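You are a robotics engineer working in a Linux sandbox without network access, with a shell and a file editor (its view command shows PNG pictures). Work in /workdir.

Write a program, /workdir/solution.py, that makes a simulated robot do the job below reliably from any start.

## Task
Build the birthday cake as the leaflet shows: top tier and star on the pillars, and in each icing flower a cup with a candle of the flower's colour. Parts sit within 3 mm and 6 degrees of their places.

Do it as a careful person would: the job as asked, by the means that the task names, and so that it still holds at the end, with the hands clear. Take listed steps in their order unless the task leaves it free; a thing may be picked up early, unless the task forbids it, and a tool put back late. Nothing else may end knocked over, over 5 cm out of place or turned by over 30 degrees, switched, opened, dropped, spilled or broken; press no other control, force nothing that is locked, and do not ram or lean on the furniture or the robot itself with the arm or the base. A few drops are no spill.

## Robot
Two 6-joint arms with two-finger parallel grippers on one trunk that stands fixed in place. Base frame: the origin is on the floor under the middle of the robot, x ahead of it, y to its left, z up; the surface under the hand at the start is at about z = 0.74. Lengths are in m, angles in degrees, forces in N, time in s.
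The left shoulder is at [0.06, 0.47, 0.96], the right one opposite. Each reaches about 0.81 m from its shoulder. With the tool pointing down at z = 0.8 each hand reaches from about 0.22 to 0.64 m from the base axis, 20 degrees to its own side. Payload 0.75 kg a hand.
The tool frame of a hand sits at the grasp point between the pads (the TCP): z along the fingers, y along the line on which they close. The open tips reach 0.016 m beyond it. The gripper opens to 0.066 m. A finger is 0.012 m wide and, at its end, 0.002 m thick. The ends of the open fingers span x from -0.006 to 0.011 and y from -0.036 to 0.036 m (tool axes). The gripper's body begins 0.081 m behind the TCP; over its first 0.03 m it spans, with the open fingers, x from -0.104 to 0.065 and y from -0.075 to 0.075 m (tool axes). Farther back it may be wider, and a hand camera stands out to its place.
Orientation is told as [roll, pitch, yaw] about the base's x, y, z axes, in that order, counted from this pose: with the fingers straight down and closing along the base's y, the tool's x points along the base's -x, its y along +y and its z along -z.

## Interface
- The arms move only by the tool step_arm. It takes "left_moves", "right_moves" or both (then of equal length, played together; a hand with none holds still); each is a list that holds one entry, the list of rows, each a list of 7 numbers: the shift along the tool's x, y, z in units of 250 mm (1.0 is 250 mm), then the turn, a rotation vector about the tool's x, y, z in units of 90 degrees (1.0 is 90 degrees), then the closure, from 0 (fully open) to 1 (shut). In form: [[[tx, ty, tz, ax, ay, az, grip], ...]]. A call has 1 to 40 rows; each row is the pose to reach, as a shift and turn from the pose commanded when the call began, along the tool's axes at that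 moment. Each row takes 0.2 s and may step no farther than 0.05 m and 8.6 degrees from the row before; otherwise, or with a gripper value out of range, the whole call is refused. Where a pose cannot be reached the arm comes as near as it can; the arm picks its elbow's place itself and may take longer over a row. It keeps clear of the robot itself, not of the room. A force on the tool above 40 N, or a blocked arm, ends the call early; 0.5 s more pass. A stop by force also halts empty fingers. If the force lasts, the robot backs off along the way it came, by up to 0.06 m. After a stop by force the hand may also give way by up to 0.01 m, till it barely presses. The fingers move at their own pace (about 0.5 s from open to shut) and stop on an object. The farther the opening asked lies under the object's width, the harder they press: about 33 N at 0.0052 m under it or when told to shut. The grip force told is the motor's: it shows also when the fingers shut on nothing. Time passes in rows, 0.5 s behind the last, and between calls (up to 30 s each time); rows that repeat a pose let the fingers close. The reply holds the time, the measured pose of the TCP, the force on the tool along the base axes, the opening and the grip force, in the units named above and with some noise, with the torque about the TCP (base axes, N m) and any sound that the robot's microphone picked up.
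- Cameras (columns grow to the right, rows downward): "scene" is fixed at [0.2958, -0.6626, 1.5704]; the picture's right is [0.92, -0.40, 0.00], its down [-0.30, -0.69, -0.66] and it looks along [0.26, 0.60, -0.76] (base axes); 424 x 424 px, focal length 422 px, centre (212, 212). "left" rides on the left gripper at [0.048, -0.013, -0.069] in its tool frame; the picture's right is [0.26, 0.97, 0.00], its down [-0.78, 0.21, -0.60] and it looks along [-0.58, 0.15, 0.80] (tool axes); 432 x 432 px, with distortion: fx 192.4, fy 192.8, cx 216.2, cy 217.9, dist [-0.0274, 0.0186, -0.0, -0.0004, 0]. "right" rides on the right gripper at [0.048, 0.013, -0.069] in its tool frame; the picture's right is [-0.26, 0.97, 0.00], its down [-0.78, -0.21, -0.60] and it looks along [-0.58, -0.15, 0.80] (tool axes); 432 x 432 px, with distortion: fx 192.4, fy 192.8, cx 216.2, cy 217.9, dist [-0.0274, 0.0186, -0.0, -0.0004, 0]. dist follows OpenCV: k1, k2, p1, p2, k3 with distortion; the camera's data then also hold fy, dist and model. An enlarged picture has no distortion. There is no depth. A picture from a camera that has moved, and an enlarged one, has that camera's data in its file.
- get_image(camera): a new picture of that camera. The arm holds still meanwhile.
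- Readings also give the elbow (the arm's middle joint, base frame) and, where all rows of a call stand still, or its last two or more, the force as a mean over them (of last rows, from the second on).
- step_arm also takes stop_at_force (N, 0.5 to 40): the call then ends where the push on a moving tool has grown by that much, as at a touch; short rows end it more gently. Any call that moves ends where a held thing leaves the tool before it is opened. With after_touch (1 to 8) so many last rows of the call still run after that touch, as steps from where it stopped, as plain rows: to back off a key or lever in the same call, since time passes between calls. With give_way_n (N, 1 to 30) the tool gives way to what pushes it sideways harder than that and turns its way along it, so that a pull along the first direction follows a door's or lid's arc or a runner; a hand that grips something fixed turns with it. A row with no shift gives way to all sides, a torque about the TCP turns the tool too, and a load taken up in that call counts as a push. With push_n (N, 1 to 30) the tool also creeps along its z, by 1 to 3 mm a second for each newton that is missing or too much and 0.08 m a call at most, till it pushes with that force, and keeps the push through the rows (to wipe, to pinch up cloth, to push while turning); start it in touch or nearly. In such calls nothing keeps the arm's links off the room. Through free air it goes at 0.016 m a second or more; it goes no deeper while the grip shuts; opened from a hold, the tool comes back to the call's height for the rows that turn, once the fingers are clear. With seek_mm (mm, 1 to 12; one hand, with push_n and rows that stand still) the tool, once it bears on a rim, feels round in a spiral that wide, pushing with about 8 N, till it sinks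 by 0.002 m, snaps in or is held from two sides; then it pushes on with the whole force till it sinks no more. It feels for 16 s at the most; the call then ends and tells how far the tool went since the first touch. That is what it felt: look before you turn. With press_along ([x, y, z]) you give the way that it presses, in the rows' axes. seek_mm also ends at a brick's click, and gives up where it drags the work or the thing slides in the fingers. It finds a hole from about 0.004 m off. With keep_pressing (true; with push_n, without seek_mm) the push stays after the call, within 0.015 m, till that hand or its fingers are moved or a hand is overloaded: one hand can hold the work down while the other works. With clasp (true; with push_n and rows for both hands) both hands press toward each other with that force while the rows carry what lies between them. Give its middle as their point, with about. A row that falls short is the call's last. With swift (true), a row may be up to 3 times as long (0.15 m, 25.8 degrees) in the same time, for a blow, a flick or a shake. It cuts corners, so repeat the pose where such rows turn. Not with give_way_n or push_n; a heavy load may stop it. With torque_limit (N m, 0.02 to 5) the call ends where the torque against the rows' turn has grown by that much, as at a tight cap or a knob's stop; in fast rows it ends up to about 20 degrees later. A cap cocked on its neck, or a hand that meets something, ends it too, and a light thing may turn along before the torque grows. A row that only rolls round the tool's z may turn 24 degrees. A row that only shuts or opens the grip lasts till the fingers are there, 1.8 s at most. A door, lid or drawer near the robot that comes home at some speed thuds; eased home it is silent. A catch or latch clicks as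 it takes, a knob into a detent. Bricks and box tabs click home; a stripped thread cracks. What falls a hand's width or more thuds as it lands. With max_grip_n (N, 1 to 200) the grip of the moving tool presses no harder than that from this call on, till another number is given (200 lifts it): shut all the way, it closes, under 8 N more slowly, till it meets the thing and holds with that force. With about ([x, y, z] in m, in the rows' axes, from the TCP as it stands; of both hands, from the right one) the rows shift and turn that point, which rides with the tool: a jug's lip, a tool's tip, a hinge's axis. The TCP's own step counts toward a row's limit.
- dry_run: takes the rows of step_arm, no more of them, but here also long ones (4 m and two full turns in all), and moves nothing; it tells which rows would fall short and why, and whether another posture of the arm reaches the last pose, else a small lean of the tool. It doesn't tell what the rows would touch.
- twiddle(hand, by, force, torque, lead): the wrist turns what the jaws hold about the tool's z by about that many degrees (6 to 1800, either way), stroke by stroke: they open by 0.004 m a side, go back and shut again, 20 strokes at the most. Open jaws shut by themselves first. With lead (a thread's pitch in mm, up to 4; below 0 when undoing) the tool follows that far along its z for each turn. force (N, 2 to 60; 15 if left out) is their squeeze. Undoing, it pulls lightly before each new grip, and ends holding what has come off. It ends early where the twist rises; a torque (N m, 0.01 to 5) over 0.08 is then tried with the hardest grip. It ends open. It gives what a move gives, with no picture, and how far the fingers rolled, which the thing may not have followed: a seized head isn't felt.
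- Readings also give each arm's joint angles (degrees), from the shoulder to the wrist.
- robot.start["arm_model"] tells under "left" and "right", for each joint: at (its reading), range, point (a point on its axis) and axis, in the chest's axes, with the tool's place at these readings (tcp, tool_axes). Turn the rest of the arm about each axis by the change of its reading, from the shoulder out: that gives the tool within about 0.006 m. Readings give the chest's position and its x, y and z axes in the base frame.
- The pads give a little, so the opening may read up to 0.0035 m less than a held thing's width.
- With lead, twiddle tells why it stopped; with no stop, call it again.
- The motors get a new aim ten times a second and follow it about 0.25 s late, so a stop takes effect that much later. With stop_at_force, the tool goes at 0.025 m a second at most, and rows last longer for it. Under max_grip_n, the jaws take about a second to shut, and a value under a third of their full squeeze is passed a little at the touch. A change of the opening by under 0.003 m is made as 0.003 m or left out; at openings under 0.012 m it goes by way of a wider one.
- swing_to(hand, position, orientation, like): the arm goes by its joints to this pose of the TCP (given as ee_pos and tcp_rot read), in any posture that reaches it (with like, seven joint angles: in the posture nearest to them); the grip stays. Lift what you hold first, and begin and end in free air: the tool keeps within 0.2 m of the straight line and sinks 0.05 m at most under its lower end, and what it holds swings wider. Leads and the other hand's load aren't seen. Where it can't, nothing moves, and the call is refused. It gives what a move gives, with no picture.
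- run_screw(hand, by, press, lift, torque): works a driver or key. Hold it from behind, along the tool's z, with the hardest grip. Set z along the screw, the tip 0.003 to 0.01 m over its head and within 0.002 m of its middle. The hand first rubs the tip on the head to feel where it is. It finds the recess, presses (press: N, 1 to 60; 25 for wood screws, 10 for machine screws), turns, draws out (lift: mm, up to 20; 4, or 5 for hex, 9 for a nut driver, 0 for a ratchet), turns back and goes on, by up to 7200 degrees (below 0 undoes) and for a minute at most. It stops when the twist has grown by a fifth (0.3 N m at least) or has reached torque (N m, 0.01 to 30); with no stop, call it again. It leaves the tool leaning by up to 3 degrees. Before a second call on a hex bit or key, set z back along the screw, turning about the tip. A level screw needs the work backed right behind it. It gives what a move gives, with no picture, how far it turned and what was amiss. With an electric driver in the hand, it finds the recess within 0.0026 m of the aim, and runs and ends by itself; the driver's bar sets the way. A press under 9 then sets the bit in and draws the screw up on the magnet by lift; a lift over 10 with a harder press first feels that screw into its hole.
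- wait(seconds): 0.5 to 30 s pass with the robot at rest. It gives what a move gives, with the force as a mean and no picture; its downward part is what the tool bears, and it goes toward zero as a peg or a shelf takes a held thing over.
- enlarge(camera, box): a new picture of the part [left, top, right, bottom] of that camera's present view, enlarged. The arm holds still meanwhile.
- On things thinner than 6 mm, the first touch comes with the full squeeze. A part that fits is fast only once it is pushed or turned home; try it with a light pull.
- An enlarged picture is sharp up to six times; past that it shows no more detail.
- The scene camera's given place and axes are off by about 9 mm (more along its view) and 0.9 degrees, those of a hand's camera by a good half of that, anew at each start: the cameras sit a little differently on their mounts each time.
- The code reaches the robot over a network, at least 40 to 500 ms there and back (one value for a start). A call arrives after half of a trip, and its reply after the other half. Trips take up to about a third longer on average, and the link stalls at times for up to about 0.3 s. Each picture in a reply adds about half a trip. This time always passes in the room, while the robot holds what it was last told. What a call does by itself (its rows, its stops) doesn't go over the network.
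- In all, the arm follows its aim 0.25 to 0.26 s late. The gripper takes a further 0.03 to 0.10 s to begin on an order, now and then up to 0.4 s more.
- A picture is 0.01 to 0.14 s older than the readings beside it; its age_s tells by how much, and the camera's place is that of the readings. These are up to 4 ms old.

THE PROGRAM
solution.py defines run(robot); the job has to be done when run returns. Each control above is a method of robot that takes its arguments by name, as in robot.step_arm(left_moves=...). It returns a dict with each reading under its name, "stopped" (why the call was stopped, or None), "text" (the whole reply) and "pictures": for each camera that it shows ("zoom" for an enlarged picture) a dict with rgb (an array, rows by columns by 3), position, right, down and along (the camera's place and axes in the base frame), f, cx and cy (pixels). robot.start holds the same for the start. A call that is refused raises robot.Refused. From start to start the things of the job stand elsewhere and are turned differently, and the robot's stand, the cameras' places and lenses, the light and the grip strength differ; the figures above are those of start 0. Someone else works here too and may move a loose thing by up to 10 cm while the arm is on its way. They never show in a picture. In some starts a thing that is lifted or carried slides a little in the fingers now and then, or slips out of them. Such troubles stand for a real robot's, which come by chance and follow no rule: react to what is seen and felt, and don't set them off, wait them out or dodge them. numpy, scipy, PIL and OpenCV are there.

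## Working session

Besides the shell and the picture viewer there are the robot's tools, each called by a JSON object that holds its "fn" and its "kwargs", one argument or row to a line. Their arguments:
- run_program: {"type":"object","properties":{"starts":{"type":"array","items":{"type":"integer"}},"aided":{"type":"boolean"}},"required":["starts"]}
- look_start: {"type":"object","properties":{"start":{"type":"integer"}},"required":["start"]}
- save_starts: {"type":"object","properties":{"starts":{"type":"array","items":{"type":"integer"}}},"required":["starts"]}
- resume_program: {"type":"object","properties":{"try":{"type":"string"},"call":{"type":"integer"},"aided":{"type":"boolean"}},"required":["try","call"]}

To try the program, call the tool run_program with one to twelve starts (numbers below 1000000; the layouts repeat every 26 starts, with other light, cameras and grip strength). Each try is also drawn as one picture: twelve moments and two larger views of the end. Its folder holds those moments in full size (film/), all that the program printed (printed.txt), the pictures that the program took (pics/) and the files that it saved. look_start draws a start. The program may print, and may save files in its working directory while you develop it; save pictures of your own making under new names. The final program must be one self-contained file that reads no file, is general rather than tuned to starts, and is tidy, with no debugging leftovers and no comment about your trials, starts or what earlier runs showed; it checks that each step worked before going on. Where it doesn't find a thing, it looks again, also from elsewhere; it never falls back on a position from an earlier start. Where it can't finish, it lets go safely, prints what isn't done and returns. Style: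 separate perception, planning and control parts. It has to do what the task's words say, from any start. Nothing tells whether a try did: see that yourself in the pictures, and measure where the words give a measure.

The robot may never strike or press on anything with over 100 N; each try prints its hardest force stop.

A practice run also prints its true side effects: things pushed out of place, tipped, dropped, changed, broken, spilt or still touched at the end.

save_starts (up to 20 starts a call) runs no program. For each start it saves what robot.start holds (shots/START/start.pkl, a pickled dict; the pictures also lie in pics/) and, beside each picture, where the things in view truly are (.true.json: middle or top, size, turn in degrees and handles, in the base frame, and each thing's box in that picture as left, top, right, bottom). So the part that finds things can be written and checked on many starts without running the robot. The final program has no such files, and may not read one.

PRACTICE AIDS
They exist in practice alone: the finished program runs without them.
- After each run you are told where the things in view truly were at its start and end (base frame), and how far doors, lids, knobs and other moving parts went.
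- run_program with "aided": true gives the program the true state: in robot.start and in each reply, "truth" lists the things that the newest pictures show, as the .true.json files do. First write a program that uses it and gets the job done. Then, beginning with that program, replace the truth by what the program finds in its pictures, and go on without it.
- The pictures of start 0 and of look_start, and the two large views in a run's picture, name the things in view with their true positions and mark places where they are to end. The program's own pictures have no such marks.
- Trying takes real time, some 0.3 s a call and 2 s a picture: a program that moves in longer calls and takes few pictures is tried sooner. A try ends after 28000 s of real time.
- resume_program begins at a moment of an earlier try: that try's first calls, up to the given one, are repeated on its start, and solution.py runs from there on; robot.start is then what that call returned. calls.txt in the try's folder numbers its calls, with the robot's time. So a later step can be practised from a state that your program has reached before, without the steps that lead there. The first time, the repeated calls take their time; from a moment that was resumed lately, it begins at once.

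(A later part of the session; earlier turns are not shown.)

```bash
cd /workdir; cat src/a_*.py src/b_*.py
```

```text
"""Builds the birthday cake of the leaflet with two arms and their hand cameras.

Sections: geometry, models of the things, perception, planning, control, the job.
Lengths are in metres and angles in radians; a pose is a 4 x 4 matrix.
"""
import contextlib
import functools
import itertools

import cv2
import numpy as np
from scipy.optimize import least_squares
from scipy.spatial.transform import Rotation

MM = 1e-3
DEG = np.pi / 180
X, Y, Z = np.eye(3)
HANDS = ("left", "right")


class Trouble(Exception):
    """A step did not work; the caller may try it another way."""


# ======================================================================================
# Geometry
# ======================================================================================

def make_pose(rotation=np.eye(3), position=(0.0, 0.0, 0.0)):
    rotation, position = np.asarray(rotation), np.asarray(position)
    pose = np.zeros(np.broadcast_shapes(rotation.shape[:-2], position.shape[:-1]) + (4, 4))
    pose[..., :3, :3], pose[..., :3, 3], pose[..., 3, 3] = rotation, position, 1.0
    return pose


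def shift(offset):
    return make_pose(position=offset)


def turn(axis, angle):
    """The pose turned by an angle (or by each of many) about a unit axis."""
    angle = np.asarray(angle, float)[..., None, None]
    cross = np.cross(np.eye(3), axis)
    return make_pose(np.eye(3) + np.sin(angle) * cross + (1 - np.cos(angle)) * (cross @ cross))


def twist(six):
    """The pose given by a shift and a rotation vector."""
    return make_pose(Rotation.from_rotvec(six[..., 3:]).as_matrix(), six[..., :3])


def inverse(pose):
    back = np.swapaxes(pose[..., :3, :3], -1, -2)
    return make_pose(back, -(back @ pose[..., :3, 3:])[..., 0])


def apply(pose, points):
    """Points of a pose's frame in the outer frame; many poses give one set each."""
    points = np.asarray(points, float)
    if points.ndim == 1:
        return pose[..., :3, :3] @ points + pose[..., :3, 3]
    return points @ np.swapaxes(pose[..., :3, :3], -1, -2) + pose[..., None, :3, 3]


def difference(pose, base):
    """Shift and rotation vector, in the outer axes, that lead from base to pose."""
    spin = pose[..., :3, :3] @ np.swapaxes(base[..., :3, :3], -1, -2)
    return np.concatenate([pose[..., :3, 3] - base[..., :3, 3],
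                           Rotation.from_matrix(spin).as_rotvec()], -1)


def nudged(pose, six, pivot=None):
    """The pose shifted, and turned about a pivot (its origin if none), in the outer axes."""
    pivot = pose[:3, 3] if pivot is None else pivot
    return shift(pivot) @ twist(np.asarray(six, float)) @ shift(-pivot) @ pose


def planar(x, y, z, yaw):
    return shift(np.stack(np.broadcast_arrays(x, y, z), -1)) @ turn(Z, yaw)


def yaw_of(pose):
    return np.arctan2(pose[..., 1, 0], pose[..., 0, 0])


def bearing(vector):
    return np.arctan2(vector[..., 1], vector[..., 0])


def wrap(angle, period=2 * np.pi):
    return (angle + period / 2) % period - period / 2


def length(vector):
    return np.linalg.norm(vector, axis=-1)


def unit(vector):
    return vector / np.maximum(length(vector), 1e-12)[..., None]


def lean_of(pose):
    """Angle between a pose's z axis and the vertical."""
    return np.arccos(np.clip(pose[..., 2, 2], -1, 1))


def first_answer(answers):
    """The first of the answers that is not empty, or None."""
    return next(filter(None, answers), None)


def combinations(*ranges):
    """Every combination of the given values, as one flat array for each."""
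    return [a.ravel() for a in np.meshgrid(*ranges, indexing="ij")]


TOOL_DOWN = make_pose(np.diag([-1.0, 1.0, -1.0]))


def tool_attitude(heading, tilt, spin=0.0):
    """The tool pointing down, tilted towards a heading, then spun about its own axis."""
    return turn(Z, heading) @ turn(Y, -np.asarray(tilt)) @ TOOL_DOWN @ turn(Z, spin)


class Kinematics:
    """One arm: its nominal chain, and the errors by which the true arm differs from it."""

    UPPER_ARM = np.array([0.05955, 0.0, 0.3])
    FOREARM, WRIST_TO_TCP = 0.3, 0.1998
    LOW = np.array([-170, -95, 20, -150, 12, -170]) * DEG
    HIGH = np.array([170, 69, 170, 150, 122, 170]) * DEG
    # Expected size of the errors: joint offsets, pose of the arm's base, pose of the camera.
    SPREAD = np.r_[[2 * DEG] * 6, [3 * MM] * 3, [0.4 * DEG] * 3, [3.5 * MM] * 3, [0.5 * DEG] * 3]

    def __init__(self, hand):
        side = 1 if hand == "left" else -1
        self.signs = np.array([-side, 1, 1, -side, 1, -side])
        self.shoulder = np.array([0.06, 0.47 * side, 0.96])
        axes = [[0.2555 * side, -0.7756, -0.5773], [0.9668, 0.2048 * side, 0.1527 * side],
                [0.0, -0.5971, 0.8021]]
        self.mount = make_pose(Rotation.from_matrix(axes).as_matrix(),
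                               [0.0478, -0.0127 * side, -0.0694])
        self.errors = np.zeros(18)

    def links(self, q):
        """Nominal elbow point, wrist point and tool pose at joint readings q."""
        q = np.moveaxis(np.asarray(q), -1, 0)
        elbow = shift(self.shoulder) @ turn(Z, q[0]) @ turn(Y, q[1]) @ shift(self.UPPER_ARM)
        wrist = elbow @ turn(Y, q[2]) @ shift(self.FOREARM * Z)
        tool = wrist @ turn(Z, q[3]) @ turn(Y, q[4]) @ turn(Z, q[5]) @ shift(self.WRIST_TO_TCP * Z)
        return elbow[..., :3, 3], wrist[..., :3, 3], tool

    def nominal(self, q):
        return self.links(q)[2]

    def nominal_joints(self, tool):
        """Joint readings for nominal tool poses; NaN beyond the arm's length."""
        wrist = apply(tool, -self.WRIST_TO_TCP * Z) - self.shoulder
        upper, offset = length(self.UPPER_ARM), np.arctan2(self.UPPER_ARM[0], self.UPPER_ARM[2])
        cosine = (length(wrist) ** 2 - upper ** 2 - self.FOREARM ** 2) / (2 * upper * self.FOREARM)
        bend = np.arccos(np.where(np.abs(cosine) <= 1, cosine, np.nan))
        pitch = (np.arctan2(length(wrist[..., :2]), wrist[..., 2])
                 - np.arctan2(self.FOREARM * np.sin(bend), upper + self.FOREARM * np.cos(bend)))
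        rest = turn(Y, -pitch - bend) @ turn(Z, -bearing(wrist)) @ tool
        return np.stack([bearing(wrist), pitch - offset, bend + offset, bearing(rest[..., :3, 2]),
                         lean_of(rest), np.arctan2(rest[..., 2, 1], -rest[..., 2, 0])], -1)

    def base(self):
        return shift(self.shoulder) @ twist(self.errors[6:12]) @ shift(-self.shoulder)

    def tool(self, q):
        """True tool pose at joint readings q."""
        return self.base() @ self.nominal(q + self.errors[:6])

    def eye(self):
        """True pose of the camera in the tool frame."""
        return self.mount @ twist(self.errors[12:])

    def joints(self, tool):
        """Joint readings that give true tool poses; NaN outside the working ranges."""
        q = self.nominal_joints(inverse(self.base()) @ tool) - self.errors[:6]
        return np.where(self.allows(q)[..., None], q, np.nan)

    def allows(self, q):
        housing_at_forearm = (q[..., 4] > 98 * DEG) & (np.abs(q[..., 5]) > 105 * DEG)
        return ((q >= self.LOW) & (q <= self.HIGH)).all(-1) & ~housing_at_forearm

    def friction(self, q):
        """Lower and upper edge of the band in which each joint rests beside its aim."""
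        elbow, wrist, tool = self.links(q)
        outward, forearm = apply(turn(Z, q[..., 0]), X), unit(wrist - elbow)
        weight = ((7.4 * (elbow - self.shoulder) + 12.3 * (wrist - self.shoulder)) * outward).sum(-1)
        per_weight = np.multiply.outer(weight, [0, 1, 0, 0, 0, 0])
        roll = np.multiply.outer(np.cross(forearm, tool[..., :3, 2])[..., 2], [0, 0, 0, -0.4, 0, 0])
        middle = np.array([0, 0.17, 0.28, 0, 0.03, 0]) + 0.17 * per_weight + roll
        half = np.array([0.13, 0.25, 0.45, 0.17, 0.25, 0.2]) + 0.12 * per_weight
        return np.stack([middle - half, middle + half]) * DEG

    def read(self, angles, tool):
        """Joints from a reading: the told angles, sharpened by the told pose of the tool."""
        q = np.radians(np.array(angles)[[0, 1, 3, 4, 5, 6]]) * self.signs
        around = self.nominal(q + np.vstack([np.zeros(6), np.eye(6) * 1e-5]))
        scale = np.repeat([1 / 0.08e-3, 1 / 0.6e-3], 3)
        system = np.vstack([(difference(around[1:], around[0]) / 1e-5 * scale).T, np.eye(6) / 0.6e-3])
        wanted = np.r_[difference(tool, around[0]) * scale, np.zeros(6)]
        return q + np.linalg.lstsq(system, wanted, rcond=None)[0]


# ======================================================================================
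# Models of the things (dimensions are written in millimetres)
# ======================================================================================

TABLE_Z, BOARD_TOP, CAKE_TOP = 0.74, 0.76, 0.822
FOIL_RADIUS, FOIL_TOP = 0.105, 0.752
FLOWER_COLOURS = ("pink", "blue", "yellow") * 2
FLOWERS = apply(turn(Z, np.arange(6) * 60 * DEG), 66 * MM * X)
PILLAR_HOLES = np.array([[26, 26, 0], [-26, 26, 0], [-26, -26, 0], [26, -26, 0]]) * MM


class Section:
    """Signed distance to a plane polygon, from a table."""

    def __init__(self, polygon):
        self.cell = max(0.1 * MM, np.ptp(polygon, axis=0).max() / 700)
        self.low, self.high = polygon.min(0) - 15 * MM, polygon.max(0) + 15 * MM
        mask = np.zeros(((self.high - self.low) / self.cell).astype(int)[::-1] + 2, np.uint8)
        cv2.fillPoly(mask, [np.rint((polygon - self.low) / self.cell).astype(np.int32)], 1)
        outside, inside = (cv2.distanceTransform(m, cv2.DIST_L2, 5) for m in (1 - mask, mask))
        self.table = (outside - np.maximum(inside - 1, 0)) * self.cell

    def __call__(self, a, b):
        a_in, b_in = np.clip(a, self.low[0], self.high[0]), np.clip(b, self.low[1], self.high[1])
        cells = [((v - low) / self.cell + 0.5).astype(int) for v, low in zip((a_in, b_in), self.low)]
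        return self.table[cells[1], cells[0]] + np.hypot(a - a_in, b - b_in)


def sampled(curve, spacing):
    """Evenly spaced points of a polyline, with its direction at each."""
    run = np.r_[0, np.cumsum(length(np.diff(curve, axis=0)))]
    count = max(1, int(round(run[-1] / spacing)))
    at = (np.arange(count) + 0.5) * run[-1] / count
    piece = np.searchsorted(run, at) - 1
    along = unit(curve[piece + 1] - curve[piece])
    return curve[piece] + along * (at - run[piece])[:, None], along


def circle(radius, centre=(0.0, 0.0, 0.0)):
    return apply(turn(Z, np.linspace(0, 2 * np.pi, 73)), radius * X) + centre


def rosette(lobes, distance, radius, phase=0.0):
    """Closed outline of a ring of overlapping discs."""
    angle = np.linspace(0, 2 * np.pi, lobes * 12 + 1)
    off = wrap(angle, 2 * np.pi / lobes)
    reach = distance * np.cos(off) + np.sqrt(radius ** 2 - (distance * np.sin(off)) ** 2)
    return apply(turn(Z, angle + phase), X) * reach[:, None]


class Lathe:
    """A solid of revolution about z. Profile rows: radius, height, and 1 where an edge shows."""

    def __init__(self, profile):
        self.profile = np.array(profile, float)[:, :2] * MM
        self.curves = [circle(r, z * Z) for (r, z), row in zip(self.profile, profile) if row[2]]
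        self.section = Section(np.vstack([self.profile, self.profile[::-1] * [-1, 1]]))
        self.corners = np.vstack([circle(r, z * Z)[::3] for r, z in self.profile])

    def distance(self, points):
        return self.section(np.hypot(points[..., 0], points[..., 1]), points[..., 2])

    def outlines(self, eye):
        """The lines along which the curved faces turn away from an eye."""
        lines = []
        for (r0, z0), (r1, z1) in zip(self.profile, self.profile[1:]):
            if z1 - z0 > 1.5 * MM:
                cosine = (r0 + (r1 - r0) * (eye[2] - z0) / (z1 - z0)) / (length(eye[:2]) + 1e-9)
                if abs(cosine) < 0.9:
                    for angle in bearing(eye) + np.arccos(cosine) * np.array([-1, 1]):
                        out = np.array([np.cos(angle), np.sin(angle), 0])
                        lines.append(np.array([r0 * out + z0 * Z, r1 * out + z1 * Z]))
        return lines


class Prism:
    """A polygon in the xy plane of a frame, drawn out along its z from low to high."""

    def __init__(self, polygon, low, high, frame=np.eye(4)):
        polygon, self.low, self.high = np.array(polygon, float) * MM, low * MM, high * MM
        self.section, self.inward = Section(polygon), inverse(frame)
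        ring = np.c_[np.vstack([polygon, polygon[:1]]), np.zeros(len(polygon) + 1)]
        faces = [apply(frame, ring + z * Z) for z in (self.low, self.high)]
        self.curves = faces + ([np.array(p) for p in zip(*faces)][1:] if len(polygon) < 12 else [])
        self.corners = np.vstack(faces)

    def distance(self, points):
        p = apply(self.inward, points)
        across = self.section(p[..., 0], p[..., 1])
        along = np.maximum(self.low - p[..., 2], p[..., 2] - self.high)
        return (np.hypot(np.maximum(across, 0), np.maximum(along, 0))
                + np.minimum(np.maximum(across, along), 0))

    def outlines(self, eye):
        return []


class Shape:
    """Solids that make up a thing, and the curves that show on it as edges in a picture."""

    def __init__(self, solids, spacing, marks=(), marks_only=False):
        self.solids, self.spacing, self.marks_only = solids, spacing * MM, marks_only
        curves = list(marks) + [c for s in solids for c in s.curves if not marks_only]
        self.fixed_edges = [sampled(c, self.spacing) for c in curves]
        self.corners = np.vstack([s.corners for s in solids])
        self.centre = (self.corners.min(0) + self.corners.max(0)) / 2
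        self.radius = length(self.corners - self.centre).max()

    def distance(self, points):
        return np.min([s.distance(points) for s in self.solids], axis=0)

    def edges(self, eye):
        """Points on the edges and their directions, for an eye given in the shape's frame."""
        lines = [] if self.marks_only else [l for s in self.solids for l in s.outlines(eye)]
        edges = self.fixed_edges + [sampled(l, self.spacing / 1.5) for l in lines]
        return np.vstack([e[0] for e in edges]), np.vstack([e[1] for e in edges])


UPRIGHT = turn(X, np.pi / 2)    # a prism's polygon in the xz plane

# A part's origin is the point of its axis that comes to lie on the surface that bears it.
CAKE = Shape(
    [Lathe([(0, -82, 0), (105, -82, 0), (105, -70, 0), (92, -70, 0), (92, -35, 0), (87, -33, 0),
            (87, 4, 0), (81, 4, 0), (79, 0, 0), (0, 0, 0)])], 2.0,
    [rosette(6, 7.4 * MM, 5.5 * MM) + f for f in FLOWERS] + [circle(2.3 * MM, f) for f in FLOWERS]
    + [circle(4.2 * MM, h) for h in PILLAR_HOLES], marks_only=True)
ICING = Shape([Lathe([(0, -82, 0), (96, -82, 0), (96, -33, 0), (91, -31, 0), (91, 6, 0), (0, 6, 0)])], 2.0)
PILLAR = Shape([Lathe([
    (0, -36, 0), (1.5, -36, 0), (3.8, -30, 0), (3.8, 0, 0), (10, 0, 1), (10, 3, 1), (7, 6, 1), (7, 44, 0),
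    (9, 47, 0), (9, 50, 1), (3.5, 50, 1), (3.5, 54, 0), (2, 57, 1), (0, 57, 0)])], 1.5)
CUP = Shape([Lathe([
    (0, -15.6, 0), (0.7, -15.4, 1), (2, -12, 0), (2, 0, 0), (6, 0, 1), (7, 1, 0), (7, 12, 0), (8, 14.5, 0),
    (8, 15, 1), (5.8, 15, 1), (3.3, 12.5, 1), (3.3, 3, 0), (0, 3, 0)])], 1.0)
CANDLE = Shape([Lathe([
    (0, 0, 0), (3, 0, 1), (3, 56, 0), (1, 60, 1), (0.4, 60, 0), (0.4, 65, 0), (0, 65, 0)])], 1.2)
PLATE = Shape(
    [Prism(rosette(16, 34.5, 14.5)[:-1, :2], 0, 3.5),
     Lathe([(0, 3.5, 0), (6, 3.5, 1), (6, 24.5, 0), (3.5, 28.5, 1), (0, 28.5, 0)])], 2.0,
    [circle(4.5 * MM, h + 3.5 * MM * Z) for h in PILLAR_HOLES])
TIER = Shape([Lathe([
    (0, 0, 0), (29, 0, 0), (29.3, 2.2, 1), (29.3, 12, 1), (29, 12, 0), (29, 46, 1), (28.3, 46, 0), (28.6, 47.2, 0),
    (28, 48.5, 0), (26.3, 49.2, 0), (24.6, 48.5, 0), (24, 47.2, 0), (24.3, 46, 0), (2.3, 46, 1), (2.3, 30, 0),
    (0, 30, 0)])], 2.0)
STAR = Shape(
    [Prism([(r * np.sin(k * np.pi / 5), 27 + r * np.cos(k * np.pi / 5))
            for k, r in enumerate([19.7, 8.6] * 5)], -2.5, 2.5, UPRIGHT),
     Lathe([(0, -15, 0), (1, -15, 0), (2, -11, 0), (2, 19, 0), (0, 19, 0)])], 1.2)
BOARD = Shape([Prism([(-110, -140), (110, -140), (110, 140), (-110, 140)], -20, 0)], 5.0)
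LEAFLET = Shape([Prism([(-96.5, 0), (96.5, 0), (0, 265)], -210, 210, UPRIGHT)], 8.0)


class Finger:
    """A tapered finger in the tool frame, with its pad in the plane y = 0 and its back at +y."""

    HEIGHTS = np.array([-71, -45, -30, -20, 0, 16]) * MM
    X_LOW = np.array([-23, -27, -20, -15.5, -6.5, 0]) * MM
    X_HIGH = np.array([23, 29, 21, 18.5, 12.5, 8.5]) * MM
    THICKNESS = np.array([32, 28, 22, 17.5, 8, 2]) * MM
    curves = ()

    def __init__(self):
        heights = np.r_[16:-9:-3, -13:-72:-5] * MM
        self.corners = np.array([
            [x, y, z] for z, low, high, thickness in zip(heights, *self.limits(heights))
            for x in np.linspace(low, high, 4 if z > -0.02 else 7) for y in (0, thickness)])

    def limits(self, z):
        return [np.interp(z, self.HEIGHTS, v) for v in (self.X_LOW, self.X_HIGH, self.THICKNESS)]

    def distance(self, points):
        x, y, z = np.moveaxis(points, -1, 0)
        low, high, thickness = self.limits(z)
        bevel = 0.45 * (x - self.X_HIGH[-1]) - 0.9 * y
        return np.max([low - x, x - high, -y, y - thickness, bevel,
                       z - self.HEIGHTS[-1], self.HEIGHTS[0] - z], axis=0)


class Box:
    curves = ()

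    def __init__(self, *spans):
        self.low, self.high = np.array(spans, float).T * MM
        rulers = [np.linspace(a, b, min(12, int((b - a) / 0.016) + 2)) for a, b in zip(self.low, self.high)]
        points = np.stack(combinations(*rulers), -1)
        self.corners = points[self.distance(points) > -1e-6]

    def distance(self, points):
        beyond = np.maximum(self.low - points, points - self.high)
        return length(np.maximum(beyond, 0)) + np.minimum(beyond.max(-1), 0)


FINGER = Shape([Finger()], 1.0)
PALM = Shape([Box((-23, 23), (-76, 76), (-97, -71)), Box((23, 66), (-26, 26), (-93, -66)),
              Box((-40, 13), (-62, 62), (-132, -97)), Box((-105, -50), (-32, 32), (-137, -95)),
              Box((-38, 38), (-38, 38), (-230, -132))], 1.0)
LINK = Shape([Box((-45, 45), (-45, 45), (-30, 330))], 1.0)
STAND = Shape([Box((-300, 171), (-640, 640), (770, 833))]
              + [Box((-10, 192), span, (831, 853)) for span in ((380, 560), (-560, -380))]
              + [Box((-10, 130), span, (838, 1000)) for span in ((400, 540), (-540, -400))], 1.0)
TABLE = Shape([Box((100, 1500), (-1200, 1200), (440, 740))], 1.0)
LOW_THINGS = Shape([Box((170, 1200), (-800, 800), (700, 860))], 1.0)    # room for all but the leaflet
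BACKDROP = Shape([Box((130, 730), (-800, 800), (700, 1030))], 1.0)      # for that, behind the cake
MIRROR = np.diag([1.0, -1.0, 1.0, 1.0])


class Thing:
    """Something in the room: a shape at a pose."""

    def __init__(self, name, shape, pose):
        self.name, self.shape, self.pose = name, shape, pose

    @property
    def centre(self):
        return apply(self.pose, self.shape.centre)


ROBOT_BODY = Thing("stand", STAND, np.eye(4))


def clearance(things, points, limit=0.03):
    """Distance from each point to the nearest of the things, up to a limit; negative inside."""
    flat = points.reshape(-1, 3)
    nearest = np.full(len(flat), limit)
    low, high = flat.min(0, initial=np.inf) - limit, flat.max(0, initial=-np.inf) + limit
    for thing in things:
        centre, radius = thing.centre, thing.shape.radius
        if (centre + radius < low).any() or (centre - radius > high).any():
            continue
        near = np.flatnonzero(np.abs(flat[:, 2] - centre[2]) < radius + limit)
        near = near[np.abs(flat[near, 1] - centre[1]) < radius + limit]
        near = near[np.abs(flat[near, 0] - centre[0]) < radius + limit]
        if len(near):
            local = apply(np.linalg.inv(thing.pose), flat[near])
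            nearest[near] = np.minimum(nearest[near], thing.shape.distance(local))
    return nearest.reshape(points.shape[:-1])


def resting(height, lean=0):
    """A part's pose over the point of a surface on which it rests."""
    return shift(height * MM * Z) @ turn(Y, lean * DEG)


FULL_OPENING = 0.066
PAD_X = 4 * MM    # the middle of the pads, beside the TCP
PADS = np.array([PAD_X, 0, 10 * MM])
SIDES = np.arange(0, 360, 10) * DEG


def finger_poses(tool, opening):
    return [tool @ side @ shift(Y * opening / 2) for side in (np.eye(4), MIRROR)]


class Grip:
    """A way to hold a part: tool poses in its frame, and the widths shut on it and open round it."""

    def __init__(self, shape, poses, width, opening, cost=0.0, sides=SIDES):
        self.shape, self.poses, self.cost, self.sides = shape, poses, cost, sides
        self.width, self.opening = width * MM, opening * MM

    def is_met_at(self, opening, leeway=0.0):
        """Whether shut fingers at an opening hold the part; the pads give a little."""
        least = max(self.width * (1 - leeway) - 4 * MM, 0.7 * MM)
        return least < opening < self.width * (1 + leeway) + 1.5 * MM

    def grasps(self):
        """The poses at which the pads close on the part (rows), from each of its sides (columns)."""
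        fits = np.ones(len(self.poses), bool)
        for fingers in finger_poses(self.poses, self.width + 0.9 * MM):
            fits &= self.shape.distance(apply(fingers, FINGER.corners)).min(-1) > 0
            fits &= FINGER.distance(apply(np.linalg.inv(fingers), self.shape.corners)).min(-1) > 0
        return turn(Z, self.sides) @ self.poses[fits, None]


def across(*holds):
    """Tool poses that close across a part's axis; a hold is a height on it and a reach along the fingers."""
    attitudes = tool_attitude(0.0, np.arange(-180, 180, 5) * DEG)
    return np.concatenate([shift(height * MM * Z) @ attitudes @ shift(-PAD_X * X - reach * MM * Z)
                           for height, reach in holds])


def endwise(height, off_axis):
    """Tool poses that close along a part's axis, at a height and some way off the axis."""
    swing, spin = combinations(np.arange(-60, 61, 15) * DEG, [np.pi / 2, -np.pi / 2])
    return (shift(MM * (height * Z + off_axis * X)) @ tool_attitude(np.pi + swing, np.pi / 2, spin)
            @ shift(-PAD_X * X - 13 * MM * Z))


class Kind:
    """A sort of part: its shape and look, how it is held, and how it rests."""

    def __init__(self, shape, depth, look, in_hole, stances, grips, other_grips=(), symmetry=0, squeeze=200):
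        self.shape, self.look, self.squeeze = shape, look, squeeze    # look: a colour, and points of it
        self.depth = depth * MM                                       # how far it is in when it sits
        self.rise = self.depth + 0.02                                 # how high the hand comes and goes
        self.middle = shape.corners[:, 2].max() / 2 * Z               # of what shows when it sits
        self.in_hole, self.stances = in_hole, stances                 # in a board's hole; on a surface
        self.grips = [Grip(shape, *grip) for grip in grips]
        self.other_grips = [Grip(shape, *grip) for grip in other_grips]    # only to lay it elsewhere
        self.symmetry = symmetry                                      # equal turns; 0 for a round part


def on_axis(*heights):
    return np.outer(heights, Z) * MM


KINDS = {
    "pillar": Kind(
        PILLAR, 36, ("white speck", on_axis(3, 25, 47, 50)), resting(19), [resting(10, 91)],
        [(across((22, 9), (30, 9)), 14, 26)], [(across((-14, 12)), 7.6, 16, 0.5)]),
    "cup": Kind(
        CUP, 15, ("white speck", on_axis(3, 8, 13)), resting(0), [resting(7, 86), resting(15, 180)],
        [(across((8, 12), (9, 13.5)), 16, 24)],
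        [(across((-8, 12), (-8, 13.5)), 4, 12, 0.4), (endwise(7.5, 5.5), 15, 23, 0.5),
         (endwise(7.5, 7.5), 15, 23, 1.0), (endwise(7.5, 9), 15, 23, 2.0)]),
    "plate": Kind(
        PLATE, 7, ("white", circle(43 * MM, 4 * MM * Z)[:-1:6]), None, [resting(0)],
        [(across((16, 9)), 12, 20)], symmetry=4),
    "tier": Kind(
        TIER, 25, ("mint", circle(20 * MM, 46 * MM * Z)[:-1:9]), None, [resting(0), resting(29.3, 90)],
        [(across((30, 4)), 58, 66)], squeeze=4),
    "star": Kind(
        STAR, 15, ("gold speck", on_axis(22, 27, 33)), resting(-2), [shift(2.5 * MM * Z) @ UPRIGHT],
        [(across((27, 8)), 5, 13, 0.0, SIDES[::18]),
         (turn(Z, np.pi / 2) @ across((33, 10), (33, 14.5)), 37.5, 46, 0.6, SIDES[::18])], symmetry=2),
    "candle": Kind(
        CANDLE, 12, ("{} speck", on_axis(22, 29, 36, 44, 53)), resting(-17), [resting(3, 90)],
        [(across((38, 9), (46, 9)), 6, 14), (across((32, 11), (50, 14)), 6, 14, 0.4)],
        [(across((24, 13), (51, 13)), 6, 14)]),
}


class Part(Thing):
    def __init__(self, name, pose, colour=None):
        super().__init__(name, KINDS[name].shape, pose)
        self.kind, self.colour, self.was_laid = KINDS[name], colour, False


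class Place:
    """Where a part belongs, in the cake's frame, and the place of the part that takes it up."""

    def __init__(self, name, position, colour=None, support=None):
        self.name, self.kind, self.colour, self.support = name, KINDS[name], colour, support
        self.local, self.part = shift(position), None

    def __str__(self):
        return f"{self.colour} {self.name}" if self.colour else self.name


class World:
    """What is known of the table: the cake with its places, the fixtures and the loose parts."""

    def __init__(self):
        self.cake, self.cake_home = Thing("cake", CAKE, None), None
        self.table = Thing("table", TABLE, np.eye(4))
        self.fixtures = [ROBOT_BODY]
        self.loose, self.lost = [], []
        self.failures = []    # tool poses at which a part could not be taken
        self.unseen = []      # room that may hold unknown things
        cups = [Place("cup", flower) for flower in FLOWERS]
        plate = Place("plate", 50 * MM * Z)
        tier = Place("tier", 53.5 * MM * Z, support=plate)
        candles = [Place("candle", flower + 3 * MM * Z, colour, cup)
                   for flower, colour, cup in zip(FLOWERS, FLOWER_COLOURS, cups)]
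        self.steps = [    # the leaflet's steps, in its order
            [Place("pillar", hole) for hole in PILLAR_HOLES], cups, [plate], [tier],
            [Place("star", 99.5 * MM * Z, support=tier)], candles[0::3], candles[1::3], candles[2::3]]
        self.places = [place for step in self.steps for place in step]

    def move_cake(self, pose):
        for part in self.seated():
            part.pose = pose @ inverse(self.cake.pose) @ part.pose
        self.cake.pose = pose

    def seat(self, place):
        """Where a part belongs now: over the axis of the part that takes it up, if there is one."""
        pose = self.cake.pose @ place.local
        if place.support and place.support.part:
            mouth = place.local[2, 3] - place.support.local[2, 3] + place.kind.depth
            pose[:2, 3] = apply(place.support.part.pose, mouth * Z)[:2]
        return pose

    def is_seated(self, place):
        """Whether a place's part lies within what the task allows, with a margin."""
        pose, symmetry = place.part.pose, place.kind.symmetry
        off = difference(pose, self.seat(place))[:3]
        twisted = wrap(yaw_of(pose) - yaw_of(self.cake.pose), 2 * np.pi / symmetry) if symmetry else 0.0
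        LOG('sits', off / MM, float(lean_of(pose) / DEG), float(twisted / DEG))
        return length(off) < 2.5 * MM and max(lean_of(pose), abs(twisted)) < 5.5 * DEG

    def open_places(self):
        """The empty places of the first step that is not finished."""
        return first_answer([place for place in step if not place.part] for step in self.steps) or []

    def around(self, without=(), cake=None):
        """Everything that may be in the way, with the cake and its parts at another pose if given."""
        change = np.eye(4) if cake is None else cake @ inverse(self.cake.pose)
        moved = [self.cake] + self.seated() if cake is not None else []
        return [Thing(thing.name, thing.shape, change @ thing.pose) if thing in moved else thing
                for thing in [self.table] + self.things() if thing not in without]

    def seated(self):
        return [place.part for place in self.places if place.part]

    def named(self, *names):
        return [thing for thing in self.things() if thing.name in names]

    def parts_for(self, place):
        return [part for part in self.loose if (part.name, part.colour) == (place.name, place.colour)]

    def missing(self, place):
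        """How many of the parts that belong in places like this one are not known."""
        alike = [p for p in self.places if (p.name, p.colour) == (place.name, place.colour)]
        return sum(p.part is None for p in alike) - len(self.parts_for(place))

    def things(self):
        cake = [] if self.cake.pose is None else [self.cake]
        return self.fixtures + cake + self.seated() + self.loose
```

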